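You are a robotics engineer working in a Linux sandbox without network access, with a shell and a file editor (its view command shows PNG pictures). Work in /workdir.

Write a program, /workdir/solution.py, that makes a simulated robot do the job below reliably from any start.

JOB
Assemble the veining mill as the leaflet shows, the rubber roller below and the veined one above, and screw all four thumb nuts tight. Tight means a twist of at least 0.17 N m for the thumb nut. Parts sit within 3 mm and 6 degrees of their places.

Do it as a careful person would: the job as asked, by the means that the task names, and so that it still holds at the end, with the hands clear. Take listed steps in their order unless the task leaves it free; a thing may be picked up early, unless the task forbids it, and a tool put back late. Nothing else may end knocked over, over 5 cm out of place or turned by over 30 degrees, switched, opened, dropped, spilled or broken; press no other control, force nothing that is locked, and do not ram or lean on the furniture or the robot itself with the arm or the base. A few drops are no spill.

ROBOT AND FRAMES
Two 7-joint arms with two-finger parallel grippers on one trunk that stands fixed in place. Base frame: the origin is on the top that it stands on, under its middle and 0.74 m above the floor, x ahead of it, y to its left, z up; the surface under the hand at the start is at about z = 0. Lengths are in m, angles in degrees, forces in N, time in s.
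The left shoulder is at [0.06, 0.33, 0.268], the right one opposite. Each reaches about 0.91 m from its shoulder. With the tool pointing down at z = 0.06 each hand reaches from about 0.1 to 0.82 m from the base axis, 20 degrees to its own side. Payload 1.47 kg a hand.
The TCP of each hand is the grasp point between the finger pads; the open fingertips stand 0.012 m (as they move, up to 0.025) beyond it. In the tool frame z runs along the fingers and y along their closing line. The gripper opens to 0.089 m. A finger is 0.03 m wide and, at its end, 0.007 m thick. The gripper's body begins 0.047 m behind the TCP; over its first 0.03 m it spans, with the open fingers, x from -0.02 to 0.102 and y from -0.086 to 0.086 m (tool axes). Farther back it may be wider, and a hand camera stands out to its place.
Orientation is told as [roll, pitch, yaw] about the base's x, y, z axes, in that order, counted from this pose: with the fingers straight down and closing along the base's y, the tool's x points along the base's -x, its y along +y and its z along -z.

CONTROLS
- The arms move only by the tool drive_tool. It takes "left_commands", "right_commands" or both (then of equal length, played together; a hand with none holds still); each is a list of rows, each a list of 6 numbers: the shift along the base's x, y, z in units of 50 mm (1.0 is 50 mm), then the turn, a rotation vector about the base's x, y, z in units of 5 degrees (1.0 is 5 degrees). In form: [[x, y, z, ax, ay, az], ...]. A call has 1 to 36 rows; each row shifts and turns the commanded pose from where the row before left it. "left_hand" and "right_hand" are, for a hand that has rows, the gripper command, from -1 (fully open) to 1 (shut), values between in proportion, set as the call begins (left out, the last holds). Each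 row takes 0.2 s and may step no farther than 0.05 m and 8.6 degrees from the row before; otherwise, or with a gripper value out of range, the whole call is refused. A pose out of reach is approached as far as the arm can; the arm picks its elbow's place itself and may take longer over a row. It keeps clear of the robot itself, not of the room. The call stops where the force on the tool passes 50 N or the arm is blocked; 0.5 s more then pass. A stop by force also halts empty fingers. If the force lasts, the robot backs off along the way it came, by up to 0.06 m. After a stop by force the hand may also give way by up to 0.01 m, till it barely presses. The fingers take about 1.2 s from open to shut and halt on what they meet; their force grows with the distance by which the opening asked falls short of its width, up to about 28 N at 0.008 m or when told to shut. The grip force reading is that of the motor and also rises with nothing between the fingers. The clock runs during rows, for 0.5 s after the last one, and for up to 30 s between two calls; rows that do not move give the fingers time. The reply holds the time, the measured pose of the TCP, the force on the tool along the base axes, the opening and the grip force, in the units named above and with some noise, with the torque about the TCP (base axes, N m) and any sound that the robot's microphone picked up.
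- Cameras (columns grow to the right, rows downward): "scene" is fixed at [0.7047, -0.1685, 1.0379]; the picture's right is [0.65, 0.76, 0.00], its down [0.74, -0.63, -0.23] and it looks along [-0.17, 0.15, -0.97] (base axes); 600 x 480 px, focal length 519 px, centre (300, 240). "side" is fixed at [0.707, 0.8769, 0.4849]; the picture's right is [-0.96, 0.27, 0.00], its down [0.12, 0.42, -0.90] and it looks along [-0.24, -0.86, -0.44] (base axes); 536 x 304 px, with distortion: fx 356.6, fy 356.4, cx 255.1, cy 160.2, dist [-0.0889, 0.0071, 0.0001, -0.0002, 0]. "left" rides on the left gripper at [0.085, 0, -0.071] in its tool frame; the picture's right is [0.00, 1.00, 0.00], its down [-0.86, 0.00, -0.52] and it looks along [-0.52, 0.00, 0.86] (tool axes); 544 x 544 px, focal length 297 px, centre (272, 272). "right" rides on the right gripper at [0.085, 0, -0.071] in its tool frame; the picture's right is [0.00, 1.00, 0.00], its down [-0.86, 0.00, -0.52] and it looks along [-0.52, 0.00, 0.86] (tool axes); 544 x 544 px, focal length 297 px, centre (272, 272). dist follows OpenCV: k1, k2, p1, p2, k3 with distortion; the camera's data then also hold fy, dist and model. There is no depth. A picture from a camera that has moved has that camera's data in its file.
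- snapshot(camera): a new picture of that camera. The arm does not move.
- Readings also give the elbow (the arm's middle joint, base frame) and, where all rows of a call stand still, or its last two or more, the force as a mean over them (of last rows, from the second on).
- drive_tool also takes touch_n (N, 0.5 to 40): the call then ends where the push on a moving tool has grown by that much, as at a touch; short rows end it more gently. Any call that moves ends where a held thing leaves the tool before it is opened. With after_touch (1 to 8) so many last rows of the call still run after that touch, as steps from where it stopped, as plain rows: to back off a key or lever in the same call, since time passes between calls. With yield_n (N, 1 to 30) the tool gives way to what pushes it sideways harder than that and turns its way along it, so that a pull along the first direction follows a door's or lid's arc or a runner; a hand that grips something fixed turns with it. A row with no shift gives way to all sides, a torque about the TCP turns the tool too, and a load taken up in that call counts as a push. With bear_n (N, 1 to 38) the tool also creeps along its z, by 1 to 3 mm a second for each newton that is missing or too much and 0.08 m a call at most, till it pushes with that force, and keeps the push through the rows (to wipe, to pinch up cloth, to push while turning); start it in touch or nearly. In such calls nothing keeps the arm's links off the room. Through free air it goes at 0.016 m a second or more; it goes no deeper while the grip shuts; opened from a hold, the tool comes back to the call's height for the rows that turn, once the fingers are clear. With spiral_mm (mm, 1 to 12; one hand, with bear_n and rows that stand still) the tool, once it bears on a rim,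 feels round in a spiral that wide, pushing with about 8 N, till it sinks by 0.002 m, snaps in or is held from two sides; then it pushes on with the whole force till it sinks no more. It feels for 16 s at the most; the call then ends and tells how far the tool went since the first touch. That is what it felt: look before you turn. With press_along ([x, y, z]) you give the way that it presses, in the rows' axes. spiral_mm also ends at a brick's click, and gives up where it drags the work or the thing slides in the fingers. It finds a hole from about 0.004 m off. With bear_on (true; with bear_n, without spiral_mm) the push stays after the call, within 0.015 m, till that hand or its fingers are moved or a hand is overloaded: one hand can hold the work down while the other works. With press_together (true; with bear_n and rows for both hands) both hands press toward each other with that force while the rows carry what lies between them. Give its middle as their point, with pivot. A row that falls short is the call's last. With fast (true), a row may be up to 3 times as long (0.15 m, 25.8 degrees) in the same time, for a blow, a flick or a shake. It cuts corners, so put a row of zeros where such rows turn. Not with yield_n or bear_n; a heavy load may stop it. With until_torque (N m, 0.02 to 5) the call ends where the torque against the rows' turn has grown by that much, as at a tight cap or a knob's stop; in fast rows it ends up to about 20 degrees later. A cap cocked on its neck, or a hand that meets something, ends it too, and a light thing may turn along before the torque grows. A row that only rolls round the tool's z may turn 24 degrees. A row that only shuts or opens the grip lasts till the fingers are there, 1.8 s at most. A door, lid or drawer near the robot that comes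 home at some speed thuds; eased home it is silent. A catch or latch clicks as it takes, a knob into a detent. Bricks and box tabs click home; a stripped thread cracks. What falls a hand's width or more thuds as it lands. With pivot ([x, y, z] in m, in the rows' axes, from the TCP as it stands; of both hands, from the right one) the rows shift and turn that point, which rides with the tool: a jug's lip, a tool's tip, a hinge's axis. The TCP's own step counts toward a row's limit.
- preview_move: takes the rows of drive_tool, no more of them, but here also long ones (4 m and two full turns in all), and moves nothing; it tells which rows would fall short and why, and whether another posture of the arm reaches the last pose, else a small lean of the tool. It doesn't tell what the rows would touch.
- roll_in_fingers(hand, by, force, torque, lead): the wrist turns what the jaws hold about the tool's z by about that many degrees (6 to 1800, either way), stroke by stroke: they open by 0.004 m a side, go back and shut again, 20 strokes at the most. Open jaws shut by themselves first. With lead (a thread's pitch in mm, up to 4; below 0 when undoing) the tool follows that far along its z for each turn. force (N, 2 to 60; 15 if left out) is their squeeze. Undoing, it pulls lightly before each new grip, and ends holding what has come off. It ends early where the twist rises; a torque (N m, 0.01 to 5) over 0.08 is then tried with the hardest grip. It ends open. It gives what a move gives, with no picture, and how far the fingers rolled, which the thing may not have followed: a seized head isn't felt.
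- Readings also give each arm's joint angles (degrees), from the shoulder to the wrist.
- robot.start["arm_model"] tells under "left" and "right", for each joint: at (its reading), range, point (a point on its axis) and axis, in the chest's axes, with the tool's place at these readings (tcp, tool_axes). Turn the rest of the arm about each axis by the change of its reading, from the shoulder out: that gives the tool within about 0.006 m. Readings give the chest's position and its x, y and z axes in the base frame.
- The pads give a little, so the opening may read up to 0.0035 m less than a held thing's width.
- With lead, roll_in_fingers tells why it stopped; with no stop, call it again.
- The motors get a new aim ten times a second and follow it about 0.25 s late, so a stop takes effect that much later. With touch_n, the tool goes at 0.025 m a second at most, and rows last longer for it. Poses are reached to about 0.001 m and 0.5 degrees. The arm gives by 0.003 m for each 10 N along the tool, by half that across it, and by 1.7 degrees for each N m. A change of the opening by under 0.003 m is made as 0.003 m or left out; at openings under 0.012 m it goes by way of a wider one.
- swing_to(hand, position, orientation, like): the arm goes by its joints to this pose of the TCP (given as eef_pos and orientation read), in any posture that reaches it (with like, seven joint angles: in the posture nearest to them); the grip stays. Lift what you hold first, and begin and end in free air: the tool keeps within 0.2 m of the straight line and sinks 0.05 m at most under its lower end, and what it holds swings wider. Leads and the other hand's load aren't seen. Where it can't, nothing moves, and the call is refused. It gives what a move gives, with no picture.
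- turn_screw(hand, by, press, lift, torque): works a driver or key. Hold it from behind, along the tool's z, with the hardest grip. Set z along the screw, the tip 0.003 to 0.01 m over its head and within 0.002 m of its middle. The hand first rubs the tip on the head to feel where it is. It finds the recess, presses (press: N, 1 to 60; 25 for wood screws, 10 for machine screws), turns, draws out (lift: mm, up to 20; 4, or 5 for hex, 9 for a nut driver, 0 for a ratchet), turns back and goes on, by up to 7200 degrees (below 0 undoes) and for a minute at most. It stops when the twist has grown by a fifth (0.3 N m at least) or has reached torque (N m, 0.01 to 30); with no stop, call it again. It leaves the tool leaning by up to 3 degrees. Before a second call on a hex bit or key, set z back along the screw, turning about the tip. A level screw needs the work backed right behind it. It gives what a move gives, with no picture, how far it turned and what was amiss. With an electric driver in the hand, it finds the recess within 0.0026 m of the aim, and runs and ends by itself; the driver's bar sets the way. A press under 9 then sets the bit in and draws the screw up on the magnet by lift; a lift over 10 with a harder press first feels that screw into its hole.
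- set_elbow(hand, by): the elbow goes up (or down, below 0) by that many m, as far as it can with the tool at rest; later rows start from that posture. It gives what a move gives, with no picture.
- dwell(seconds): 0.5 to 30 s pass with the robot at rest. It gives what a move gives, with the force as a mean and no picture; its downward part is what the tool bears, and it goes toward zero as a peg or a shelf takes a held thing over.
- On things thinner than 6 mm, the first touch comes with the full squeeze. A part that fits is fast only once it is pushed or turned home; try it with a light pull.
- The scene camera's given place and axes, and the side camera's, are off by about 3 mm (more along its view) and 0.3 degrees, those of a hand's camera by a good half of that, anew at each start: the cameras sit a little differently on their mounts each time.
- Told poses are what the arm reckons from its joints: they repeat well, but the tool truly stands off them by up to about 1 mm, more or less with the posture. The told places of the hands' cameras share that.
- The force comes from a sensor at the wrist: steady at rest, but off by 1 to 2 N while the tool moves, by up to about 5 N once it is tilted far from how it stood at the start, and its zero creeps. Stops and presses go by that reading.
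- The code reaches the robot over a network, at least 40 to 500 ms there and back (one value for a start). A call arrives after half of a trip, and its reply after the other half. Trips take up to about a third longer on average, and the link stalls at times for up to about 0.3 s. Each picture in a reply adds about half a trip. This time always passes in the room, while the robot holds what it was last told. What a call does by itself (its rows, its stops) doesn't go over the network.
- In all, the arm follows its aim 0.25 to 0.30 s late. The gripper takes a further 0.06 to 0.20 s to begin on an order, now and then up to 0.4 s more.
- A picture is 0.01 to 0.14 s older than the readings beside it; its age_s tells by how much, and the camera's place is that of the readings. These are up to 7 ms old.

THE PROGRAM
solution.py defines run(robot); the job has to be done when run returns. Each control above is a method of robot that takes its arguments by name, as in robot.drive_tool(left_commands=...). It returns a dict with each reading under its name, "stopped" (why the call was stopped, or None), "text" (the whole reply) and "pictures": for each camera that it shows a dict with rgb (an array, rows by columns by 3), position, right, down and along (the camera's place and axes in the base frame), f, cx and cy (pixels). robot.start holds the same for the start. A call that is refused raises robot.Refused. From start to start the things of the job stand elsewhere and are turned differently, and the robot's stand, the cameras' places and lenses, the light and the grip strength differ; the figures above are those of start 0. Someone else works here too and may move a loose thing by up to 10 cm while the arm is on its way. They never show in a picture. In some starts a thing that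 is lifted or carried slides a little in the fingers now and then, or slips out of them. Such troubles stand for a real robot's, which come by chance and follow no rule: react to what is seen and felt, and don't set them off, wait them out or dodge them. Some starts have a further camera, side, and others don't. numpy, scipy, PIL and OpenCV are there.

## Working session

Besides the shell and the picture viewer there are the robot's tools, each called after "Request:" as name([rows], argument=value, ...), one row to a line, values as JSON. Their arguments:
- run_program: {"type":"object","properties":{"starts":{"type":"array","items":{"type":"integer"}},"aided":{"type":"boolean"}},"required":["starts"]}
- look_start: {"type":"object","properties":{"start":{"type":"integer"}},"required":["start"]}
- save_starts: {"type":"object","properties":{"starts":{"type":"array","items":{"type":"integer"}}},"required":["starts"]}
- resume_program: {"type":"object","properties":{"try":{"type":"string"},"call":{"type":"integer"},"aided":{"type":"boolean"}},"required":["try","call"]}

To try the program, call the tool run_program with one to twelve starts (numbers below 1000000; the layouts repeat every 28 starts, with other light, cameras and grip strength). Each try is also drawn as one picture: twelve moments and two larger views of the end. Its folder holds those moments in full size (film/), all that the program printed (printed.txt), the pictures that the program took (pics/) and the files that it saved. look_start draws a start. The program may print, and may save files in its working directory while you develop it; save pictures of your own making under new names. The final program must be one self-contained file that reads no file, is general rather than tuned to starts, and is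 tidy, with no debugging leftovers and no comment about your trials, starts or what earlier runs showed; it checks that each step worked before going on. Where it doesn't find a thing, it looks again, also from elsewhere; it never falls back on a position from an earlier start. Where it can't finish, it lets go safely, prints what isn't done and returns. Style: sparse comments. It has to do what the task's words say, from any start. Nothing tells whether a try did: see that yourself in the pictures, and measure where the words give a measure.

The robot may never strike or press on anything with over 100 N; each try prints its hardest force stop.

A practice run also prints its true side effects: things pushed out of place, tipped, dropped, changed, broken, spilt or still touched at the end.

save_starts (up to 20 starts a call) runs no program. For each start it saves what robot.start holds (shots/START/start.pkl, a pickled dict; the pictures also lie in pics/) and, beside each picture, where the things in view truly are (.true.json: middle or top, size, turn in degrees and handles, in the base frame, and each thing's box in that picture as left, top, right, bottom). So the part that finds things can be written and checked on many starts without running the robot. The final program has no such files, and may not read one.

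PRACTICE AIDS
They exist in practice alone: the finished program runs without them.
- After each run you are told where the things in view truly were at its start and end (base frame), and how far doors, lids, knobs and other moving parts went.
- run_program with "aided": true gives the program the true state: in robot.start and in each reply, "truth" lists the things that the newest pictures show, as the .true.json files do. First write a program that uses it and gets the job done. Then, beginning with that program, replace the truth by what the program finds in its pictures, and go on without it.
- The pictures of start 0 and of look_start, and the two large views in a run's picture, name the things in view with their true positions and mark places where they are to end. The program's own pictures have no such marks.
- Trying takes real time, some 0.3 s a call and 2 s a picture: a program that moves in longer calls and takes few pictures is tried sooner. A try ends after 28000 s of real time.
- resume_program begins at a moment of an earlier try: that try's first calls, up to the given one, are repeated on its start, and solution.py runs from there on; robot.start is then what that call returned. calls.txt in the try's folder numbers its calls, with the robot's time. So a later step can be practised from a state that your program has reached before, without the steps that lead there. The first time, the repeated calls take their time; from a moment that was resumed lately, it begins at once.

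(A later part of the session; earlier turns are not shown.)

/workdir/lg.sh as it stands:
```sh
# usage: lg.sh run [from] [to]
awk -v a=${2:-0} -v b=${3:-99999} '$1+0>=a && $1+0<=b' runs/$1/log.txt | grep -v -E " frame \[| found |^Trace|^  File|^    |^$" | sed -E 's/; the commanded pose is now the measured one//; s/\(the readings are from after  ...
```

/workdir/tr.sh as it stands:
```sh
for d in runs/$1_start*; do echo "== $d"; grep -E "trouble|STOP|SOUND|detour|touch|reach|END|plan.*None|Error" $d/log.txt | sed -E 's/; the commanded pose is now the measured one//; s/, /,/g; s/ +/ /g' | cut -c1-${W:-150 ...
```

Request:
run_program(starts=[150,151,152,153,154,155,156,157,158,159,160,161])

```text
start 150: the program ran to its end; ended at 2027 s after 737 calls; force stops 0; side effects: none; picture: runs/043_start150/film.png
truly, at the start (base frame, m): feed plate middle [0.613, -0.138, 0.036], turned -109.0 degrees; bottom bearing middle [0.521, 0.191, 0.022], turned -143.0 degrees; middle bearing middle [0.316, 0.046, 0.03], turned 3.0 degrees; top bearing middle [0.583, 0.317, 0.02], turned 180.0 degrees; spring pad middle [0.452, 0.186, 0.015], turned -163.0 degrees; yoke bar middle [0.386, 0.174, 0.014], turned 147.0 degrees; feed plate middle [0.575, 0.075, 0.036], turned 90.0 degrees; bottom bearing middle [0.632, -0.018, 0.022], turned -2.0 degrees; middle bearing middle [0.608, 0.418, 0.03], turned 133.0 degrees; top bearing middle [0.274, 0.362, 0.017], turned 26.0 degrees; spring pad middle [0.63, 0.356, 0.015], turned -126.0 degrees; yoke bar middle [0.544, 0.414, 0.014], turned 42.0 degrees; rubber roller middle [0.572, -0.255, 0.029], turned -147.0 degrees; veined roller middle [0.415, -0.234, 0.043], turned 90.0 degrees; thumb nut middle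 [0.196, 0.448, 0.008], turned -3.0 degrees; thumb nut middle [0.534, 0.348, 0.017], turned -135.0 degrees
truly, at the end (base frame, m): feed plate middle [0.381, 0.02, 0.05], turned -90.0 degrees; bottom bearing middle [0.425, 0.078, 0.036], turned -90.0 degrees; middle bearing middle [0.425, 0.078, 0.07], turned 90.0 degrees; top bearing middle [0.425, -0.038, 0.102], turned 90.0 degrees; spring pad middle [0.425, 0.078, 0.112], turned -180.0 degrees; yoke bar middle [0.424, -0.038, 0.123], turned 90.0 degrees; feed plate middle [0.469, 0.02, 0.05], turned 90.0 degrees; bottom bearing middle [0.425, -0.038, 0.036], turned -90.0 degrees; middle bearing middle [0.425, -0.039, 0.07], turned 90.0 degrees; top bearing middle [0.425, 0.078, 0.102], turned -90.0 degrees; spring pad middle [0.424, -0.038, 0.112], turned -134.0 degrees; yoke bar middle [0.425, 0.078, 0.123], turned -90.0 degrees; rubber roller middle [0.425, 0.02, 0.049], turned -90.0 degrees; veined roller middle [0.425, 0.032, 0.091], turned 90.0 degrees; thumb nut middle [0.399, -0.038, 0.135], turned -73.0 degrees; thumb nut middle [0.399, 0.078, 0.135], turned 145.0 degrees
undone []

start 151: the program ran to its end; ended at 1869 s after 781 calls; force stops 0; side effects: none; picture: runs/043_start151/film.png
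truly, at the start (base frame, m): feed plate middle [0.55, -0.047, 0.036], turned 91.0 degrees; bottom bearing middle [0.633, 0.377, 0.022], turned -50.0 degrees; middle bearing middle [0.595, -0.144, 0.03], turned 22.0 degrees; top bearing middle [0.465, 0.242, 0.02], turned 110.0 degrees; spring pad middle [0.314, 0.094, 0.015], turned 131.0 degrees; yoke bar middle [0.506, 0.437, 0.011], turned 100.0 degrees; feed plate middle [0.61, 0.103, 0.036], turned 54.0 degrees; bottom bearing middle [0.34, 0.168, 0.022], turned -107.0 degrees; middle bearing middle [0.394, 0.243, 0.03], turned -65.0 degrees; top bearing middle [0.439, 0.36, 0.02], turned 172.0 degrees; spring pad middle [0.49, 0.159, 0.015], turned 132.0 degrees; yoke bar middle [0.284, 0.408, 0.013], turned 44.0 degrees; rubber roller middle [0.567, -0.267, 0.029], turned -169.0 degrees; veined roller middle [0.382, -0.28, 0.033], turned 56.0 degrees; thumb nut middle [0.525, 0.299, 0.017], turned -175.0 degrees; thumb nut middle [0.407, 0.182, 0.017], turned 22.0 degrees
truly, at the end (base frame, m): feed plate middle [0.469, 0.02, 0.05], turned 90.0 degrees; bottom bearing middle [0.424, -0.038, 0.036], turned -90.0 degrees; middle bearing middle [0.425, 0.079, 0.07], turned 90.0 degrees; top bearing middle [0.424, -0.038, 0.102], turned 90.0 degrees; spring pad middle [0.424, -0.038, 0.112], turned -174.0 degrees; yoke bar middle [0.424, -0.038, 0.123], turned 90.0 degrees; feed plate middle [0.381, 0.02, 0.05], turned 90.0 degrees; bottom bearing middle [0.425, 0.078, 0.036], turned -90.0 degrees; middle bearing middle [0.424, -0.038, 0.07], turned -90.0 degrees; top bearing middle [0.425, 0.079, 0.102], turned 90.0 degrees; spring pad middle [0.424, 0.078, 0.112], turned 111.0 degrees; yoke bar middle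 [0.425, 0.078, 0.123], turned 90.0 degrees; rubber roller middle [0.424, 0.02, 0.049], turned -90.0 degrees; veined roller middle [0.424, 0.033, 0.091], turned 90.0 degrees; thumb nut middle [0.451, -0.038, 0.135], turned 146.0 degrees; thumb nut middle [0.399, 0.078, 0.135], turned -158.0 degrees
undone []

start 152: the program ran to its end; ended at 1926 s after 870 calls; force stops 0; side effects: none; picture: runs/043_start152/film.png
truly, at the start (base frame, m): feed plate middle [0.549, -0.02, 0.036], turned -166.0 degrees; bottom bearing middle [0.568, 0.275, 0.022], turned -160.0 degrees; middle bearing middle [0.433, 0.371, 0.03], turned 1.0 degrees; top bearing middle [0.55, 0.153, 0.02], turned 24.0 degrees; spring pad middle [0.623, 0.259, 0.015], turned -139.0 degrees; yoke bar middle [0.461, 0.155, 0.014], turned 167.0 degrees; feed plate middle [0.622, 0.12, 0.036], turned -109.0 degrees; bottom bearing middle [0.504, 0.227, 0.022], turned -50.0 degrees; middle bearing middle [0.342, 0.187, 0.03], turned 138.0 degrees; top bearing middle [0.284, 0.28, 0.017], turned -106.0 degrees; spring pad middle [0.629, 0.211, 0.015], turned 51.0 degrees; yoke bar middle [0.299, 0.373, 0.014], turned 162.0 degrees; rubber roller middle [0.582, -0.13, 0.029], turned 160.0 degrees; veined roller middle [0.415, -0.234, 0.043], turned 90.0 degrees; thumb nut middle [0.404, 0.439, 0.011], turned -73.0 degrees; thumb nut middle [0.423, 0.271, 0.017], turned -124.0 degrees
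truly, at the end (base frame, m): feed plate middle [0.469, 0.019, 0.05], turned -90.0 degrees; bottom bearing middle [0.425, 0.078, 0.036], turned 90.0 degrees; middle bearing middle [0.425, -0.038, 0.07], turned 90.0 degrees; top bearing middle [0.425, -0.038, 0.102], turned 90.0 degrees; spring pad middle [0.425, -0.038, 0.112], turned -166.0 degrees; yoke bar middle [0.425, -0.038, 0.123], turned 89.0 degrees; feed plate middle [0.381, 0.02, 0.05], turned -90.0 degrees; bottom bearing middle [0.425, -0.038, 0.036], turned -90.0 degrees; middle bearing middle [0.425, 0.078, 0.07], turned 90.0 degrees; top bearing middle [0.425, 0.078, 0.102], turned -90.0 degrees; spring pad middle [0.425, 0.077, 0.112], turned -47.0 degrees; yoke bar middle [0.426, 0.077, 0.123], turned 90.0 degrees; rubber roller middle [0.425, 0.021, 0.049], turned 90.0 degrees; veined roller middle [0.425, 0.032, 0.091], turned 90.0 degrees; thumb nut middle [0.399, 0.078, 0.135], turned 138.0 degrees; thumb nut middle [0.451, 0.078, 0.135], turned 101.0 degrees
undone []

start 153: the program ran to its end; ended at 1646 s after 695 calls; force stops 1, the hardest at 50 N; side effects: pressed on wallx+ with the arm or base; picture: runs/043_start153/film.png
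truly, at the start (base frame, m): feed plate middle [0.611, -0.155, 0.036], turned -111.0 degrees; bottom bearing middle [0.635, 0.405, 0.022], turned -173.0 degrees; middle bearing middle [0.351, -0.125, 0.03], turned -111.0 degrees; top bearing middle [0.293, 0.311, 0.02], turned 56.0 degrees; spring pad middle [0.31, 0.146, 0.015], turned -17.0 degrees; yoke bar middle [0.534, 0.318, 0.014], turned 119.0 degrees; feed plate middle [0.446, 0.155, 0.036], turned 12.0 degrees; bottom bearing middle [0.462, 0.34, 0.022], turned -110.0 degrees; middle bearing middle [0.408, 0.278, 0.03], turned -65.0 degrees; top bearing middle [0.538, 0.093, 0.02], turned -64.0 degrees; spring pad middle [0.542, 0.171, 0.015], turned -62.0 degrees; yoke bar middle [0.311, 0.387, 0.014], turned -96.0 degrees; rubber roller middle [0.496, -0.32, 0.029], turned 96.0 degrees; veined roller middle [0.362, -0.281, 0.033], turned -158.0 degrees; thumb nut middle [0.48, 0.424, 0.017], turned -90.0 degrees; thumb nut middle [0.622, 0.264, 0.017], turned -74.0 degrees
truly, at the end (base frame, m): feed plate middle [0.38, 0.021, 0.05], turned -90.0 degrees; bottom bearing middle [0.425, -0.038, 0.036], turned 90.0 degrees; middle bearing middle [0.425, 0.079, 0.07], turned -90.0 degrees; top bearing middle [0.425, 0.079, 0.102], turned 90.0 degrees; spring pad middle [0.424, 0.078, 0.112], turned -66.0 degrees; yoke bar middle [0.425, -0.038, 0.123], turned 90.0 degrees; feed plate middle [0.468, 0.02, 0.05], turned -90.0 degrees; bottom bearing middle [0.425, 0.078, 0.036], turned -90.0 degrees; middle bearing middle [0.425, -0.038, 0.07], turned -90.0 degrees; top bearing middle [0.424, -0.038, 0.102], turned -90.0 degrees; spring pad middle [0.424, -0.038, 0.112], turned 1.0 degrees; yoke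 bar middle [0.424, 0.078, 0.124], turned -90.0 degrees; rubber roller middle [0.425, 0.02, 0.049], turned 90.0 degrees; veined roller middle [0.425, 0.033, 0.091], turned 90.0 degrees; thumb nut middle [0.48, 0.424, 0.017], turned -90.0 degrees; thumb nut middle [0.399, -0.038, 0.135], turned 97.0 degrees
,job.undone(),time.process_time())
             ~~~~~~~~~~~~^^
  File "solution.py", line 1790, in withdraw
    self.park(arm)
    ~~~~~~~~~^^^^^
  File "solution.py", line 1356, in park
    raise Trouble("an arm could not get out of the way")
<run_path>.Trouble: an arm could not get out of the way

start 154: the program ran to its end; ended at 1719 s after 753 calls; force stops 0; side effects: none; picture: runs/043_start154/film.png
truly, at the start (base frame, m): feed plate middle [0.376, -0.168, 0.036], turned 94.0 degrees; bottom bearing middle [0.398, 0.19, 0.022], turned -11.0 degrees; middle bearing middle [0.616, 0.114, 0.03], turned 87.0 degrees; top bearing middle [0.322, -0.105, 0.02], turned -157.0 degrees; spring pad middle [0.575, 0.245, 0.015], turned -137.0 degrees; yoke bar middle [0.349, 0.317, 0.014], turned 111.0 degrees; feed plate middle [0.634, -0.036, 0.036], turned -93.0 degrees; bottom bearing middle [0.324, 0.136, 0.022], turned -127.0 degrees; middle bearing middle [0.454, 0.249, 0.03], turned 144.0 degrees; top bearing middle [0.559, 0.432, 0.017], turned 21.0 degrees; spring pad middle [0.531, 0.204, 0.015], turned 93.0 degrees; yoke bar middle [0.572, 0.163, 0.014], turned -86.0 degrees; rubber roller middle [0.609, -0.161, 0.029], turned -60.0 degrees; veined roller middle [0.377, -0.255, 0.033], turned -175.0 degrees; thumb nut middle [0.428, 0.344, 0.017], turned 169.0 degrees; thumb nut middle [0.48, 0.427, 0.017], turned 93.0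 degrees
truly, at the end (base frame, m): feed plate middle [0.469, 0.02, 0.05], turned 90.0 degrees; bottom bearing middle [0.425, 0.078, 0.036], turned -90.0 degrees; middle bearing middle [0.425, 0.078, 0.07], turned 90.0 degrees; top bearing middle [0.424, -0.038, 0.102], turned -90.0 degrees; spring pad middle [0.424, 0.078, 0.112], turned -159.0 degrees; yoke bar middle [0.425, 0.077, 0.123], turned 90.0 degrees; feed plate middle [0.381, 0.02, 0.05], turned -90.0 degrees; bottom bearing middle [0.424, -0.038, 0.036], turned 90.0 degrees; middle bearing middle [0.425, -0.038, 0.07], turned 90.0 degrees; top bearing middle [0.425, 0.078, 0.102], turned -90.0 degrees; spring pad middle [0.424, -0.038, 0.112], turned 155.0 degrees; yoke bar middle [0.424, -0.039, 0.123], turned -90.0 degrees; rubber roller middle [0.424, 0.02, 0.049], turned -90.0 degrees; veined roller middle [0.424, 0.032, 0.091], turned 90.0 degrees; thumb nut middle [0.451, -0.038, 0.135], turned 103.0 degrees; thumb nut middle [0.399, -0.038, 0.135], turned -81.0 degrees
undone []

start 155: the program ran to its end; ended at 1861 s after 782 calls; force stops 0; side effects: none; picture: runs/043_start155/film.png
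truly, at the start (base frame, m): feed plate middle [0.62, -0.18, 0.036], turned 87.0 degrees; bottom bearing middle [0.619, 0.338, 0.022], turned 146.0 degrees; middle bearing middle [0.44, -0.105, 0.03], turned -94.0 degrees; top bearing middle [0.626, 0.216, 0.02], turned 169.0 degrees; spring pad middle [0.311, -0.112, 0.015], turned -11.0 degrees; yoke bar middle [0.606, 0.27, 0.014], turned -113.0 degrees; feed plate middle [0.543, 0.071, 0.036], turned -152.0 degrees; bottom bearing middle [0.326, 0.42, 0.022], turned 27.0 degrees; middle bearing middle [0.277, 0.355, 0.026], turned -131.0 degrees; top bearing middle [0.404, 0.435, 0.017], turned -22.0 degrees; spring pad middle [0.487, 0.134, 0.015], turned -34.0 degrees; yoke bar middle [0.514, 0.438, 0.01], turned 78.0 degrees; rubber roller middle [0.535, -0.245, 0.033], turned 90.0 degrees; veined roller middle [0.386, -0.224, 0.033], turned -12.0 degrees; thumb nut middle [0.375, 0.152, 0.017], turned -128.0 degrees; thumb nut middle [0.491, 0.346, 0.017], turned 128.0 degrees
truly, at the end (base frame, m): feed plate middle [0.38, 0.02, 0.05], turned 90.0 degrees; bottom bearing middle [0.425, -0.038, 0.036], turned 90.0 degrees; middle bearing middle [0.424, -0.038, 0.07], turned -90.0 degrees; top bearing middle [0.424, -0.038, 0.102], turned 90.0 degrees; spring pad middle [0.424, 0.078, 0.112], turned 1.0 degrees; yoke bar middle [0.424, -0.038, 0.123], turned -90.0 degrees; feed plate middle [0.468, 0.02, 0.05], turned -90.0 degrees; bottom bearing middle [0.425, 0.078, 0.036], turned -90.0 degrees; middle bearing middle [0.425, 0.078, 0.07], turned -90.0 degrees; top bearing middle [0.424, 0.078, 0.102], turned -90.0 degrees; spring pad middle [0.424, -0.038, 0.112], turned 142.0 degrees; yoke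 bar middle [0.425, 0.079, 0.123], turned -90.0 degrees; rubber roller middle [0.424, 0.02, 0.049], turned 90.0 degrees; veined roller middle [0.425, 0.033, 0.091], turned 90.0 degrees; thumb nut middle [0.45, -0.038, 0.135], turned 142.0 degrees; thumb nut middle [0.398, -0.038, 0.135], turned -46.0 degrees
undone []

start 156: the program ran to its end; ended at 1983 s after 729 calls; force stops 0; side effects: none; picture: runs/043_start156/film.png
truly, at the start (base frame, m): feed plate middle [0.55, -0.116, 0.036], turned 88.0 degrees; bottom bearing middle [0.605, 0.17, 0.022], turned -156.0 degrees; middle bearing middle [0.493, 0.433, 0.026], turned 1.0 degrees; top bearing middle [0.319, -0.041, 0.02], turned 3.0 degrees; spring pad middle [0.449, 0.35, 0.015], turned -142.0 degrees; yoke bar middle [0.365, 0.356, 0.014], turned 24.0 degrees; feed plate middle [0.611, -0.112, 0.036], turned 97.0 degrees; bottom bearing middle [0.642, 0.082, 0.02], turned 113.0 degrees; middle bearing middle [0.275, 0.334, 0.027], turned -134.0 degrees; top bearing middle [0.555, 0.29, 0.02], turned -40.0 degrees; spring pad middle [0.52, 0.119, 0.015], turned -90.0 degrees; yoke bar middle [0.61, 0.424, 0.014], turned -126.0 degrees; rubber roller middle [0.608, -0.366, 0.029], turned 23.0 degrees; veined roller middle [0.36, -0.261, 0.033], turned -159.0 degrees; thumb nut middle [0.557, 0.155, 0.017], turned -74.0 degrees; thumb nut middle [0.477, 0.282, 0.017], turned -167.0 degrees
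truly, at the end (base frame, m): feed plate middle [0.381, 0.021, 0.05], turned 90.0 degrees; bottom bearing middle [0.425, 0.078, 0.036], turned -91.0 degrees; middle bearing middle [0.424, -0.038, 0.07], turned -90.0 degrees; top bearing middle [0.425, 0.079, 0.102], turned 90.0 degrees; spring pad middle [0.424, -0.038, 0.112], turned -105.0 degrees; yoke bar middle [0.424, -0.037, 0.123], turned 90.0 degrees; feed plate middle [0.468, 0.02, 0.05], turned 90.0 degrees; bottom bearing middle [0.424, -0.038, 0.036], turned 90.0 degrees; middle bearing middle [0.425, 0.079, 0.07], turned -90.0 degrees; top bearing middle [0.424, -0.037, 0.102], turned -90.0 degrees; spring pad middle [0.424, 0.078, 0.112], turned -90.0 degrees; yoke bar middle [0.425, 0.078, 0.123], turned -90.0 degrees; rubber roller middle [0.425, 0.02, 0.049], turned 90.0 degrees; veined roller middle [0.425, 0.033, 0.091], turned 90.0 degrees; thumb nut middle [0.399, 0.078, 0.135], turned -177.0 degrees; thumb nut middle [0.451, 0.078, 0.135], turned 161.0 degrees
undone []

start 157: the program ran to its end; ended at 1889 s after 833 calls; force stops 0; side effects: none; picture: runs/043_start157/film.png
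truly, at the start (base frame, m): feed plate middle [0.586, -0.068, 0.036], turned 9.0 degrees; bottom bearing middle [0.333, 0.048, 0.022], turned -5.0 degrees; middle bearing middle [0.611, 0.003, 0.03], turned -53.0 degrees; top bearing middle [0.632, 0.077, 0.017], turned 90.0 degrees; spring pad middle [0.61, 0.148, 0.015], turned 0.0 degrees; yoke bar middle [0.317, 0.325, 0.014], turned 109.0 degrees; feed plate middle [0.554, 0.331, 0.036], turned -109.0 degrees; bottom bearing middle [0.378, 0.416, 0.022], turned -32.0 degrees; middle bearing middle [0.347, 0.211, 0.03], turned -45.0 degrees; top bearing middle [0.52, 0.242, 0.02], turned 55.0 degrees; spring pad middle [0.362, 0.144, 0.015], turned 129.0 degrees; yoke bar middle [0.401, 0.336, 0.014], turned 179.0 degrees; rubber roller middle [0.613, -0.262, 0.029], turned -126.0 degrees; veined roller middle [0.368, -0.263, 0.033], turned -170.0 degrees; thumb nut middle [0.643, 0.346, 0.012], turned 59.0 degrees; thumb nut middle [0.507, 0.399, 0.017], turned -27.0 degrees
truly, at the end (base frame, m): feed plate middle [0.381, 0.02, 0.05], turned 90.0 degrees; bottom bearing middle [0.425, 0.078, 0.036], turned -90.0 degrees; middle bearing middle [0.425, 0.078, 0.07], turned 90.0 degrees; top bearing middle [0.425, 0.078, 0.102], turned 90.0 degrees; spring pad middle [0.424, -0.038, 0.112], turned -100.0 degrees; yoke bar middle [0.425, 0.077, 0.123], turned 90.0 degrees; feed plate middle [0.469, 0.019, 0.05], turned -90.0 degrees; bottom bearing middle [0.425, -0.038, 0.036], turned -90.0 degrees; middle bearing middle [0.425, -0.038, 0.07], turned 90.0 degrees; top bearing middle [0.424, -0.038, 0.102], turned 90.0 degrees; spring pad middle [0.424, 0.078, 0.112], turned 43.0 degrees; yoke bar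 middle [0.425, -0.038, 0.123], turned 90.0 degrees; rubber roller middle [0.424, 0.02, 0.049], turned -90.0 degrees; veined roller middle [0.425, 0.033, 0.091], turned 90.0 degrees; thumb nut middle [0.399, 0.078, 0.135], turned 172.0 degrees; thumb nut middle [0.399, -0.038, 0.135], turned -144.0 degrees
undone []

start 158: the program ran to its end; ended at 1734 s after 736 calls; force stops 0; side effects: none; picture: runs/043_start158/film.png
truly, at the start (base frame, m): feed plate middle [0.617, -0.155, 0.036], turned 30.0 degrees; bottom bearing middle [0.594, 0.209, 0.022], turned -62.0 degrees; middle bearing middle [0.457, 0.403, 0.03], turned 115.0 degrees; top bearing middle [0.535, 0.098, 0.02], turned -54.0 degrees; spring pad middle [0.388, 0.413, 0.015], turned -108.0 degrees; yoke bar middle [0.547, 0.41, 0.014], turned 143.0 degrees; feed plate middle [0.623, 0.041, 0.036], turned -80.0 degrees; bottom bearing middle [0.536, 0.238, 0.022], turned -97.0 degrees; middle bearing middle [0.609, 0.41, 0.03], turned 154.0 degrees; top bearing middle [0.506, 0.308, 0.02], turned -121.0 degrees; spring pad middle [0.315, 0.056, 0.015], turned -45.0 degrees; yoke bar middle [0.384, 0.213, 0.014], turned 24.0 degrees; rubber roller middle [0.491, -0.233, 0.029], turned -160.0 degrees; veined roller middle [0.338, -0.301, 0.033], turned 72.0 degrees; thumb nut middle [0.649, 0.337, 0.013], turned -90.0 degrees; thumb nut middle [0.297, 0.36, 0.017], turned -91.0 degrees
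truly, at the end (base frame, m): feed plate middle [0.469, 0.02, 0.05], turned 90.0 degrees; bottom bearing middle [0.425, -0.038, 0.036], turned -90.0 degrees; middle bearing middle [0.425, 0.078, 0.07], turned 90.0 degrees; top bearing middle [0.424, -0.038, 0.102], turned -90.0 degrees; spring pad middle [0.424, 0.078, 0.112], turned -153.0 degrees; yoke bar middle [0.424, -0.038, 0.123], turned 90.0 degrees; feed plate middle [0.381, 0.02, 0.05], turned -90.0 degrees; bottom bearing middle [0.425, 0.078, 0.036], turned -90.0 degrees; middle bearing middle [0.425, -0.038, 0.07], turned 90.0 degrees; top bearing middle [0.425, 0.078, 0.102], turned -90.0 degrees; spring pad middle [0.424, -0.038, 0.112], turned -2.0 degrees; yoke bar middle [0.424, 0.078, 0.123], turned -90.0 degrees; rubber roller middle [0.425, 0.02, 0.049], turned -90.0 degrees; veined roller middle [0.424, 0.032, 0.091], turned 90.0 degrees; thumb nut middle [0.399, 0.078, 0.135], turned 116.0 degrees; thumb nut middle [0.451, -0.038, 0.135], turned 147.0 degrees
undone []

start 159: the program ran to its end; ended at 1880 s after 771 calls; force stops 0; side effects: none; picture: runs/043_start159/film.png
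truly, at the start (base frame, m): feed plate middle [0.612, -0.343, 0.036], turned -128.0 degrees; bottom bearing middle [0.513, 0.13, 0.022], turned 1.0 degrees; middle bearing middle [0.346, 0.133, 0.03], turned 39.0 degrees; top bearing middle [0.625, 0.219, 0.02], turned -18.0 degrees; spring pad middle [0.324, -0.083, 0.015], turned -87.0 degrees; yoke bar middle [0.286, 0.326, 0.014], turned -6.0 degrees; feed plate middle [0.557, 0.254, 0.036], turned 58.0 degrees; bottom bearing middle [0.603, 0.389, 0.019], turned 169.0 degrees; middle bearing middle [0.408, 0.143, 0.03], turned 140.0 degrees; top bearing middle [0.489, 0.342, 0.02], turned 176.0 degrees; spring pad middle [0.618, 0.088, 0.015], turned 9.0 degrees; yoke bar middle [0.566, 0.319, 0.014], turned -89.0 degrees; rubber roller middle [0.599, -0.161, 0.029], turned 118.0 degrees; veined roller middle [0.367, -0.324, 0.033], turned -3.0 degrees; thumb nut middle [0.488, 0.232, 0.017], turned 93.0 degrees; thumb nut middle [0.313, 0.229, 0.017], turned 179.0 degrees
truly, at the end (base frame, m): feed plate middle [0.469, -0.03, 0.05], turned -90.0 degrees; bottom bearing middle [0.425, -0.088, 0.036], turned -91.0 degrees; middle bearing middle [0.425, -0.088, 0.07], turned 90.0 degrees; top bearing middle [0.425, -0.088, 0.102], turned -90.0 degrees; spring pad middle [0.425, -0.088, 0.112], turned -143.0 degrees; yoke bar middle [0.425, -0.088, 0.123], turned -90.0 degrees; feed plate middle [0.381, -0.03, 0.05], turned 90.0 degrees; bottom bearing middle [0.425, 0.028, 0.036], turned 90.0 degrees; middle bearing middle [0.425, 0.028, 0.07], turned 90.0 degrees; top bearing middle [0.425, 0.028, 0.102], turned 90.0 degrees; spring pad middle [0.425, 0.028, 0.112], turned 1.0 degrees; yoke bar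 middle [0.425, 0.027, 0.123], turned -90.0 degrees; rubber roller middle [0.425, -0.03, 0.049], turned 90.0 degrees; veined roller middle [0.426, -0.018, 0.091], turned 90.0 degrees; thumb nut middle [0.399, 0.028, 0.135], turned 30.0 degrees; thumb nut middle [0.451, -0.088, 0.135], turned 102.0 degrees
undone []

start 160: the program ran to its end; ended at 1791 s after 818 calls; force stops 0; side effects: none; picture: runs/043_start160/film.png
truly, at the start (base frame, m): feed plate middle [0.625, -0.057, 0.036], turned -114.0 degrees; bottom bearing middle [0.405, 0.303, 0.022], turned -11.0 degrees; middle bearing middle [0.569, 0.438, 0.026], turned -164.0 degrees; top bearing middle [0.516, -0.105, 0.02], turned 106.0 degrees; spring pad middle [0.572, 0.132, 0.015], turned -12.0 degrees; yoke bar middle [0.474, 0.241, 0.014], turned 25.0 degrees; feed plate middle [0.623, 0.045, 0.036], turned 134.0 degrees; bottom bearing middle [0.295, 0.291, 0.022], turned -106.0 degrees; middle bearing middle [0.587, 0.323, 0.03], turned -15.0 degrees; top bearing middle [0.413, 0.143, 0.02], turned -117.0 degrees; spring pad middle [0.6, 0.367, 0.015], turned -111.0 degrees; yoke bar middle [0.385, 0.433, 0.013], turned 164.0 degrees; rubber roller middle [0.483, -0.273, 0.029], turned 65.0 degrees; veined roller middle [0.359, -0.191, 0.033], turned -84.0 degrees; thumb nut middle [0.552, 0.261, 0.017], turned 26.0 degrees; thumb nut middle [0.49, 0.345, 0.017], turned 147.0 degrees
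truly, at the end (base frame, m): feed plate middle [0.38, 0.021, 0.05], turned -90.0 degrees; bottom bearing middle [0.424, -0.038, 0.036], turned -90.0 degrees; middle bearing middle [0.425, 0.079, 0.07], turned -90.0 degrees; top bearing middle [0.424, -0.037, 0.102], turned 90.0 degrees; spring pad middle [0.424, 0.078, 0.112], turned -30.0 degrees; yoke bar middle [0.424, -0.038, 0.123], turned 90.0 degrees; feed plate middle [0.468, 0.02, 0.05], turned -90.0 degrees; bottom bearing middle [0.425, 0.078, 0.036], turned -90.0 degrees; middle bearing middle [0.424, -0.038, 0.07], turned -90.0 degrees; top bearing middle [0.425, 0.079, 0.102], turned -90.0 degrees; spring pad middle [0.424, -0.037, 0.112], turned 129.0 degrees; yoke bar middle [0.425, 0.078, 0.123], turned 90.0 degrees; rubber roller middle [0.424, 0.02, 0.049], turned -90.0 degrees; veined roller middle [0.425, 0.033, 0.091], turned 89.0 degrees; thumb nut middle [0.45, -0.038, 0.135], turned 6.0 degrees; thumb nut middle [0.398, -0.038, 0.135], turned 33.0 degrees
undone []

start 161: the program ran to its end; ended at 1892 s after 839 calls; force stops 0; side effects: none; picture: runs/043_start161/film.png
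truly, at the start (base frame, m): feed plate middle [0.541, -0.056, 0.036], turned 125.0 degrees; bottom bearing middle [0.382, -0.103, 0.022], turned -132.0 degrees; middle bearing middle [0.615, 0.055, 0.03], turned -34.0 degrees; top bearing middle [0.658, 0.374, 0.012], turned -143.0 degrees; spring pad middle [0.536, 0.383, 0.015], turned 150.0 degrees; yoke bar middle [0.289, 0.311, 0.014], turned 4.0 degrees; feed plate middle [0.544, 0.116, 0.036], turned 68.0 degrees; bottom bearing middle [0.642, -0.022, 0.02], turned -139.0 degrees; middle bearing middle [0.443, 0.365, 0.03], turned -174.0 degrees; top bearing middle [0.323, -0.027, 0.02], turned -164.0 degrees; spring pad middle [0.354, 0.13, 0.015], turned -23.0 degrees; yoke bar middle [0.483, 0.228, 0.014], turned 98.0 degrees; rubber roller middle [0.581, -0.245, 0.029], turned 167.0 degrees; veined roller middle [0.365, -0.262, 0.033], turned -167.0 degrees; thumb nut middle [0.327, 0.219, 0.017], turned 51.0 degrees; thumb nut middle [0.552, 0.313, 0.017], turned 103.0 degrees
truly, at the end (base frame, m): feed plate middle [0.469, 0.02, 0.05], turned 90.0 degrees; bottom bearing middle [0.425, -0.038, 0.036], turned -91.0 degrees; middle bearing middle [0.425, 0.078, 0.07], turned -90.0 degrees; top bearing middle [0.425, 0.078, 0.102], turned -90.0 degrees; spring pad middle [0.424, 0.078, 0.112], turned 105.0 degrees; yoke bar middle [0.425, 0.078, 0.123], turned -90.0 degrees; feed plate middle [0.381, 0.02, 0.05], turned 90.0 degrees; bottom bearing middle [0.425, 0.078, 0.036], turned -90.0 degrees; middle bearing middle [0.425, -0.038, 0.07], turned 90.0 degrees; top bearing middle [0.424, -0.038, 0.102], turned -90.0 degrees; spring pad middle [0.424, -0.037, 0.112], turned -126.0 degrees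; yoke bar middle [0.424, -0.038, 0.123], turned 89.0 degrees; rubber roller middle [0.424, 0.02, 0.049], turned 90.0 degrees; veined roller middle [0.425, 0.033, 0.091], turned 90.0 degrees; thumb nut middle [0.399, 0.078, 0.135], turned 13.0 degrees; thumb nut middle [0.399, -0.038, 0.135], turned -7.0 degrees
solution.py:1749: UserWarning: Gimbal lock detected. Setting third angle to zero since it is not possible to uniquely determine all angles.
  choice = self.choose(parts, seat)
undone []
```

```bash
cd /workdir; W=170 sh tr.sh 043 | uniq -f2 -c | cut -c5-; python slips.py 043
```

```text
  1 == runs/043_start150
  1  737 2027.2 END [] 284.984969909 
  1 == runs/043_start151
  1  135 234.3 STOP stopped in row 15 (left hand): the held thing left the tool 
  1  135 234.3 trouble the arm was stopped on its way 
  1  428 773.5 STOP stopped in row 5 (left hand): the held thing left the tool 
  1  428 773.5 trouble the arm was stopped on its way 
  1  781 1868.9 END [] 142.652405941 
  1 == runs/043_start152
  1  163 251.4 trouble the fingers missed the part 
  1  245 398.4 trouble the part is not where it was 
  1  308 513.0 STOP stopped in row 5 (left hand): the held thing left the tool 
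  1  308 513.0 trouble the arm was stopped on its way 
  1  476 808.1 STOP stopped in row 6 (left hand): the held thing left the tool 
  1  476 808.1 trouble the arm was stopped on its way 
  1  721 1443.5 STOP stopped in row 6 (left hand): the held thing left the tool 
  1  721 1443.5 trouble the arm was stopped on its way 
  1  870 1925.8 END [] 210.278681966 
  1 == runs/043_start153
  1  106 176.4 STOP stopped in row 6 (right hand): the held thing left the tool 
  1  106 176.4 trouble the arm was stopped on its way 
  1  555 1108.8 SOUND ['heard: thud'] 
  1  555 1108.8 STOP stopped in row 9 (left hand): the held thing left the tool 
  1  555 1108.8 trouble the arm was stopped on its way 
  1  586 1157.8 STOP stopped in row 1 (right hand): the force on the tool passed its limit at 50 N (the readings are from after the stop) 
  1  675 1545.0 STOP stopped in row 9 (right hand): the arm was blocked (forearm on something outside) 
  1  675 1545.0 trouble an arm could not get out of the way 
  1  676 1550.2 STOP stopped in row 18 (right hand): the arm was blocked (forearm on something outside) 
  1  676 1550.2 trouble an arm could not get out of the way 
  1  677 1555.4 STOP stopped in row 18 (right hand): the arm was blocked (forearm on something outside) 
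  1  677 1555.4 trouble an arm could not get out of the way 
  1  678 1560.3 STOP stopped in row 18 (right hand): the arm was blocked (forearm on something outside) 
  1  678 1560.3 trouble an arm could not get out of the way 
  1  679 1565.5 STOP stopped in row 18 (right hand): the arm was blocked (forearm on something outside) 
  1  679 1565.5 trouble an arm could not get out of the way 
  1  680 1570.7 STOP stopped in row 18 (right hand): the arm was blocked (forearm on something outside) 
  1  680 1570.7 trouble an arm could not get out of the way 
  1  681 1575.5 STOP stopped in row 17 (right hand): the arm was blocked (forearm on something outside) 
  1  681 1575.5 trouble an arm could not get out of the way 
  1  682 1580.5 STOP stopped in row 17 (right hand): the arm was blocked (forearm on something outside) 
  1  682 1580.5 trouble an arm could not get out of the way 
  1  683 1585.5 STOP stopped in row 17 (right hand): the arm was blocked (forearm on something outside) 
  1  683 1585.5 trouble an arm could not get out of the way 
  1  684 1590.7 STOP stopped in row 18 (right hand): the arm was blocked (forearm on something outside) 
  1  684 1590.7 trouble an arm could not get out of the way 
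  1  685 1595.6 STOP stopped in row 18 (right hand): the arm was blocked (forearm on something outside) 
  1  685 1595.6 trouble an arm could not get out of the way 
  1  686 1600.5 STOP stopped in row 18 (right hand): the arm was blocked (forearm on something outside) 
  1  686 1600.5 trouble an arm could not get out of the way 
  1  687 1605.4 STOP stopped in row 18 (right hand): the arm was blocked (forearm on something outside) 
  1  687 1605.4 trouble an arm could not get out of the way 
  1  688 1610.3 STOP stopped in row 18 (right hand): the arm was blocked (forearm on something outside) 
  1  688 1610.3 trouble an arm could not get out of the way 
  1  689 1615.0 STOP stopped in row 17 (right hand): the arm was blocked (forearm on something outside) 
  1  689 1615.0 trouble an arm could not get out of the way 
  1  690 1619.8 STOP stopped in row 17 (right hand): the arm was blocked (forearm on something outside) 
  1  690 1619.8 trouble an arm could not get out of the way 
  1  691 1624.6 STOP stopped in row 17 (right hand): the arm was blocked (forearm on something outside) 
  1  691 1624.6 trouble an arm could not get out of the way 
  1  692 1630.1 STOP stopped in row 18 (right hand): the arm was blocked (forearm on something outside) 
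  1  692 1630.1 trouble an arm could not get out of the way 
  1  693 1635.3 STOP stopped in row 18 (right hand): the arm was blocked (forearm on something outside) 
  1  693 1635.3 trouble an arm could not get out of the way 
  1  694 1640.5 STOP stopped in row 18 (right hand): the arm was blocked (forearm on something outside) 
  1  694 1640.5 trouble an arm could not get out of the way 
  1  695 1645.5 STOP stopped in row 18 (right hand): the arm was blocked (forearm on something outside) 
  1  finally: job.withdraw(); print('undone',job.undone()); log('END',job.undone(),time.process_time())
  1 == runs/043_start154
  1  753 1719.0 END [] 148.144719532 
  1 == runs/043_start155
  1  230 420.9 STOP stopped in row 4 (left hand): the held thing left the tool 
  1  230 420.9 trouble the arm was stopped on its way 
  1  377 706.6 STOP stopped in row 8 (left hand): the held thing left the tool 
  1  377 706.6 trouble the arm was stopped on its way 
  1  495 912.4 STOP stopped in row 6 (left hand): the held thing left the tool 
  1  495 912.4 trouble the arm was stopped on its way 
  1  782 1860.7 END [] 177.570165921 
  1 == runs/043_start156
  1  729 1982.6 END [] 140.507013664 
  1 == runs/043_start157
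  1  87 136.8 trouble the part is not where it was 
  1  833 1889.2 END [] 314.19824668 
  1 == runs/043_start158
  1  186 317.8 trouble the part is not where it was 
  1  736 1733.8 END [] 130.183780582 
  1 == runs/043_start159
  1  771 1879.5 END [] 328.339109195 
  1 == runs/043_start160
  1  90 144.9 STOP stopped in row 14 (left hand): the held thing left the tool 
  1  90 144.9 trouble the arm was stopped on its way 
  1  237 389.6 trouble the part is not where it was 
  1  312 530.2 STOP stopped in row 5 (left hand): the held thing left the tool 
  1  312 530.2 trouble the arm was stopped on its way 
  1  818 1791.3 END [] 204.089352291 
  1 == runs/043_start161
  1  209 354.1 trouble the part is not where it was 
  2  321 544.7 plan top bearing False None 
  1  371 642.9 detour top bearing 4 ('left',2.0,[655.5,373.7,36.5,179.8,0.9,-14.7],[24.4,0.0,8.0,0.0,-90.0,0.0],[441.9,359.7,45.4,180.0,0.0,0.0]) 
  1  839 1892.3 END [] 186.28704974 
bottom bearing  043_start151  dt 5.7 up  32 gone 292 at [585.  89.] w  0 -> [ 7. 42.] d42 tilt 0
feed plate      043_start153  dt 3.7 up  18 gone  96 at [ 511. -151.] w  0 -> [32.  2.] d32 tilt 70
feed plate      043_start160  dt 4.7 up  19 gone  48 at [575.  26.] w 21 -> [-13. -17.] d22 tilt 0
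middle bearing  043_start152  dt 2.1 up  32 gone   1 at [342. 187.] w  0 -> [ 8. -6.] d10 tilt 1
middle bearing  043_start155  dt 1.6 up  28 gone   0 at [281. 352.] w  0 -> [-11.   2.] d11 tilt 20
middle bearing  043_start160  dt 3.6 up  42 gone  88 at [526. 370.] w  0 -> [19. 18.] d26 tilt 0
spring pad      043_start152  dt 4.4 up  74 gone 104 at [528. 190.] w  0 -> [40.  8.] d40 tilt 3
spring pad      043_start155  dt13.1 up 135 gone 270 at [ 427. -127.] w  0 -> [-4.  0.] d4 tilt 2
thumb nut       043_start152  dt 2.2 up  45 gone   2 at [422. 270.] w  0 -> [-2.  0.] d2 tilt 3
thumb nut       043_start153  dt12.3 up 156 gone 456 at [ 393. -131.] w  0 -> [ 0. -0.] d0 tilt 2
thumb nut       043_start155  dt 2.4 up  46 gone   0 at [375. 152.] w  0 -> [ 4. -0.] d4 tilt 1
yoke bar        043_start151  dt 4.2 up  41 gone  45 at [504. 404.] w  0 -> [ 6. -0.] d6 tilt 1
```

```bash
cd /workdir && tail -45 runs/043_start153/log.txt | cut -c1-230; tail -12 runs/043_start153/calls.txt | cut -c1-420
```

```text
 688 1610.3 STOP stopped in row 18 (right hand): the arm was blocked (forearm on something outside); the commanded pose is now the measured one 
 688 1610.3 trouble an arm could not get out of the way 
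 689 1615.0 STOP stopped in row 17 (right hand): the arm was blocked (forearm on something outside); the commanded pose is now the measured one 
 689 1615.0 trouble an arm could not get out of the way 
 690 1619.8 STOP stopped in row 17 (right hand): the arm was blocked (forearm on something outside); the commanded pose is now the measured one 
 690 1619.8 trouble an arm could not get out of the way 
 691 1624.6 STOP stopped in row 17 (right hand): the arm was blocked (forearm on something outside); the commanded pose is now the measured one 
 691 1624.6 trouble an arm could not get out of the way 
 692 1630.1 STOP stopped in row 18 (right hand): the arm was blocked (forearm on something outside); the commanded pose is now the measured one 
 692 1630.1 trouble an arm could not get out of the way 
 693 1635.3 STOP stopped in row 18 (right hand): the arm was blocked (forearm on something outside); the commanded pose is now the measured one 
 693 1635.3 trouble an arm could not get out of the way 
 694 1640.5 STOP stopped in row 18 (right hand): the arm was blocked (forearm on something outside); the commanded pose is now the measured one 
 694 1640.5 trouble an arm could not get out of the way 
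 695 1645.5 STOP stopped in row 18 (right hand): the arm was blocked (forearm on something outside); the commanded pose is now the measured one 
 695 1645.5 Traceback (most recent call last):
  File "solution.py", line 1872, in main
    try: job.assemble()
         ~~~~~~~~~~~~^^
  File "solution.py", line 1785, in assemble
    self.install(kind, seat)
    ~~~~~~~~~~~~^^^^^^^^^^^^
  File "solution.py", line 1847, in install
    log('=====',kind.name,(seat[:3,3]*1e3).round()); return _install(self,kind,seat)
                                                            ~~~~~~~~^^^^^^^^^^^^^^^^
  File "solution.py", line 1778, in install
    raise Trouble(f"a {kind.name} could not be fitted: {reason}")
<run_path>.Trouble: a thumb nut could not be fitted: an arm could not get out of the way

During handling of the above exception, another exception occurred:

Traceback (most recent call last):
  File "solution.py", line 1875, in run
    try: main(robot)
         ~~~~^^^^^^^
  File "solution.py", line 1873, in main
    finally: job.withdraw(); print('undone',job.undone()); log('END',job.undone(),time.process_time())
             ~~~~~~~~~~~~^^
  File "solution.py", line 1790, in withdraw
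    self.park(arm)
    ~~~~~~~~~^^^^^
  File "solution.py", line 1356, in park
    raise Trouble("an arm could not get out of the way")
<run_path>.Trouble: an arm could not get out of the way
 
684 1590.7 s drive_tool
685 1595.6 s drive_tool
686 1600.5 s drive_tool
687 1605.4 s drive_tool
688 1610.3 s drive_tool
689 1615.0 s drive_tool
690 1619.8 s drive_tool
691 1624.6 s drive_tool
692 1630.1 s drive_tool
693 1635.3 s drive_tool
694 1640.5 s drive_tool
695 1645.5 s drive_tool
```

View /workdir/runs/043_start153/film.png

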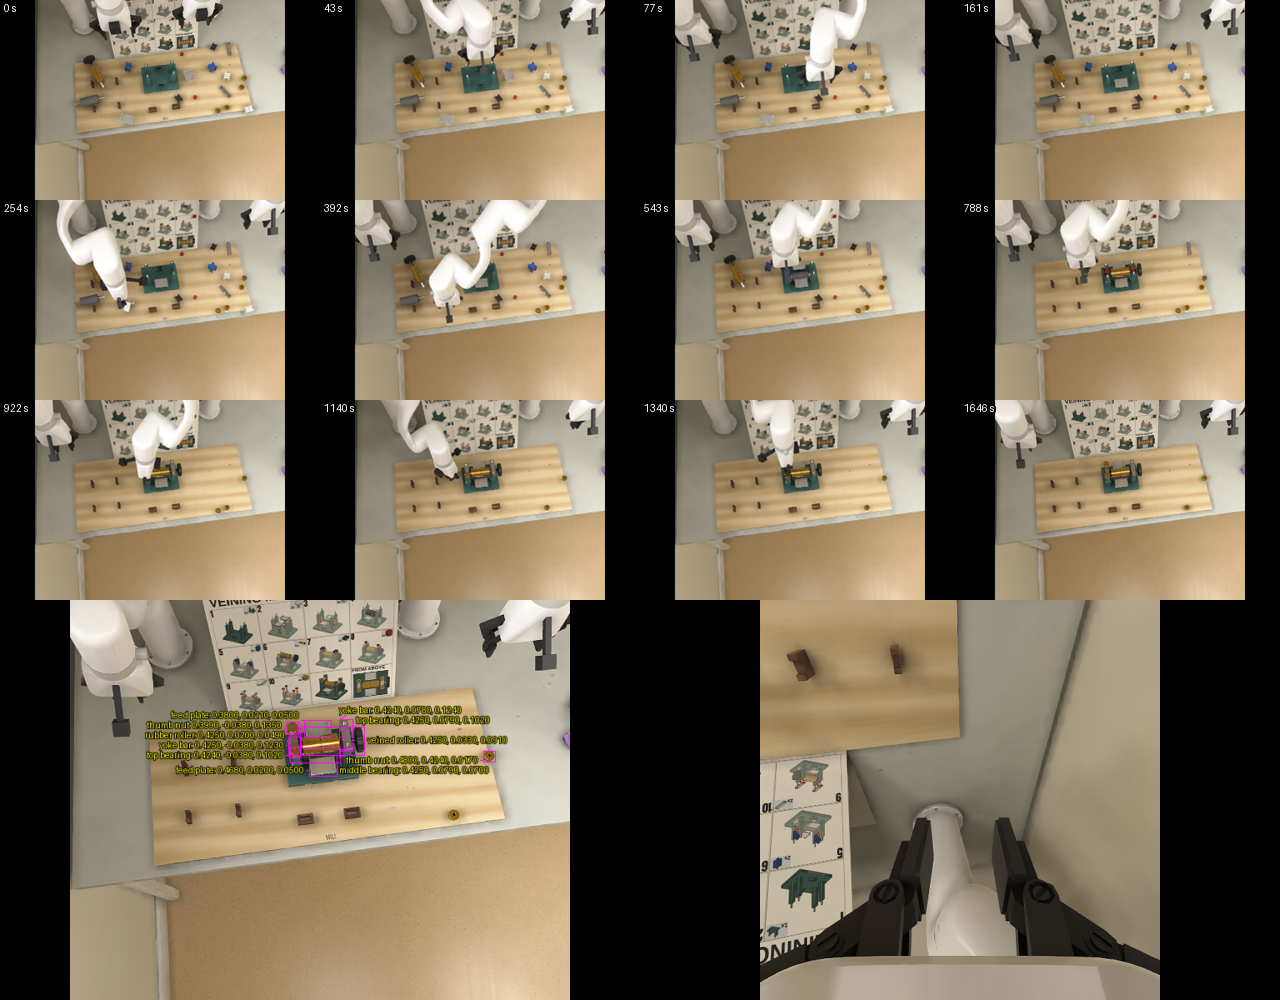

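```bash
cd /workdir && W=200 sh lg.sh 043_start153 548 676; sed -n '672,677p' runs/043_start153/calls.txt; sed -n '583,588p' runs/043_start153/calls.txt; ls runs/043_start153 | grep -v '^o[0-9]'
```

```text
 549 1091.2 hover [-0.0003 0.0002 -0. ] 0.0 0.63 <o050>
 551 1096.5 gripped 0.0247 28.1 [0.1,0.1,-0.1,-0.1,-0.1,-0.1] [-0.7 0.9 1.3] 
 551 1096.5 legs [[542.1,-131.4,71,-180,-0,-0.1],[393.5,-131.3,71,-180,-0,-0.1],[399,-38,194,-180,-0,-0.1]] 
 555 1108.8 SOUND ['heard: thud'] 
 555 1108.8 STOP stopped in row 9 (left hand): the held thing left the tool 
 555 1108.8 carry stopped in row 9 (left hand): the held thing left the tool [393.3,-131,194.7,179.9,0,-0.2] 0.0 
 555 1108.8 trouble the arm was stopped on its way 
 568 1128.3 inspect thumb nut [ 0.3936 -0.1314 0.0166] 2 0.64 
 568 1128.3 plan thumb nut True ('right',0.1,0.04,[393.6,-131.4,39,180,-0,138.4],[-0,-0,30,-180,0,-90],[399,-38,158,180,-0,89.9]) 
 573 1136.1 hover [-0.0003 0.0001 0. ] 0.0 0.68 <o051>
 575 1141.5 gripped 0.0247 27.8 [0.2,-0.1,0.1,-0,-0.2,0.1] [ 0.7 0.8 -0.3] 
 575 1141.5 legs [[399,-38,194,180,-0,89.9]] 
 580 1148.4 in hand [-0,0,-0] [-0. -0.27 0. ] 0.62 <o052>
 581 1150.1 lag [-0. -0.1] 
 583 1153.5 down True height 6.2 stop 6.0 [-0.3 0. ] [-0.2 0.2] [ 0.8 0.6 -1.1] 
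 586 1157.8 STOP stopped in row 1 (right hand): the force on the tool passed its limit at 50 N 
 587 1176.0 stroke 6.0 {'lead': 1,'torque': 0.12} the twist at the wrist rose to 149.0 [-0.1 0.3 25.3] [ 8.8 61.8] 
 590 1185.9 stroke 0.0 {'torque': 0.3} 70.0 [ 0.4 0.1 29.8] [10. 67.] 
 593 1195.8 stroke 0.0 {'torque': 0.21} 70.0 [-0.5 0.6 30.5] [11.2 78.9] 
 596 1205.7 stroke 0.0 {'torque': 0.3} 70.0 [ 0.1 -0.2 30. ] [ 12.2 102.4] 
 599 1215.5 stroke 0.0 {'torque': 0.21} 70.0 [-0.1 -0.2 29.7] [ 13.2 150. ] 
 602 1238.5 stroke 0.0 {'torque': 0.3} 70.0 [-0.1 0.8 30. ] [ 14.4 124.8] 
 605 1254.0 stroke 0.0 {'torque': 0.21} 70.0 [-0.3 -0.6 30.5] [ 15.2 135. ] 
 608 1270.3 stroke 0.0 {'torque': 0.3} 70.0 [-0.1 0.5 29.1] [ 16. 155.3] 
 611 1288.8 stroke 0.0 {'torque': 0.21} 70.0 [ 0.4 0.2 30.6] [124.7 163.3] 
 615 1292.5 seated [-0.1,0.4,3.8,-0.2,-0.1,0] 0.65 <o053>
 631 1318.0 seated again [0,0.4,3.7,0.1,1.1,0] [0.6,0.59,0.6,0.19,0.2] <o054>
 638 1339.6 stroke 3.7 {'lead': 1,'torque': 0.12} 180.0 [-0.1 1. 34.7] [123.5 86.9] 
 641 1359.6 stroke 3.2 {'lead': 1,'torque': 0.12} 180.0 [-0.3 0.5 32.2] [125.1 56. ] 
 644 1371.0 stroke 2.7 {'lead': 1,'torque': 0.12} 180.0 [ 0.1 0.2 32.6] [122.1 155.9] 
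 647 1399.3 stroke 2.2 {'lead': 1,'torque': 0.12} 180.0 [ 0. 0.3 31. ] [126. 18.9] 
 650 1410.9 stroke 1.7 {'lead': 1,'torque': 0.12} 180.0 [ 0. 0.5 31.6] [ 75.4 112.9] 
 653 1429.9 stroke 1.2 {'lead': 1,'torque': 0.12} 180.0 [ 0.1 -0.1 31.2] [ 61.8 101.3] 
 656 1448.3 stroke 0.7 {'lead': 1,'torque': 0.12} 180.0 [-0.3 -0.3 30.5] [ 52.8 137.1] 
 659 1467.6 stroke 0.2 {'lead': 1,'torque': 0.12} 180.0 [ 0.2 0.2 29.9] [ 45.1 149.5] 
 662 1491.3 stroke -0.3 {'lead': 1,'torque': 0.12} the twist at the wrist rose to 10.0 [-0.1 0.3 30.2] [40.2 20.5] 
 665 1510.0 stroke 0.0 {'torque': 0.3} the twist at the wrist rose to 51.0 [-0.2 0.1 30.1] [ 36.7 -51.8] 
 668 1528.6 stroke 0.0 {'torque': 0.21} the twist at the wrist rose to 1.0 [ 0. 0.3 29.7] [ -22.7 -173.6] 
 672 1532.2 seated [-0,0.1,-0.7,0.3,-0.2,-0] 0.56 <o055>
 672 1532.2 ===== thumb nut [ 58. -26. 119.] 
 672 1532.2 plan thumb nut True ('left',0.1,0.04,[613.2,308,39,180,0,106.2],[0,0,30,180,0,90],[451.1,77.9,158,180,-0,89.9]) 
 675 1545.0 STOP stopped in row 9 (right hand): the arm was blocked (forearm on something outside) 
 675 1545.0 trouble an arm could not get out of the way 
 676 1550.2 STOP stopped in row 18 (right hand): the arm was blocked (forearm on something outside) 
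 676 1550.2 trouble an arm could not get out of the way 
672 1532.3 s snapshot
673 1534.1 s drive_tool
674 1542.0 s drive_tool
675 1545.0 s drive_tool
676 1550.2 s drive_tool
677 1555.4 s drive_tool
583 1153.5 s drive_tool
584 1154.6 s drive_tool
585 1155.5 s drive_tool
586 1157.8 s drive_tool
587 1176.0 s roll_in_fingers
588 1176.9 s drive_tool
calls.txt
film
film.png
log.txt
pics
printed.txt
solution.py
states.pkl
views.pkl
```

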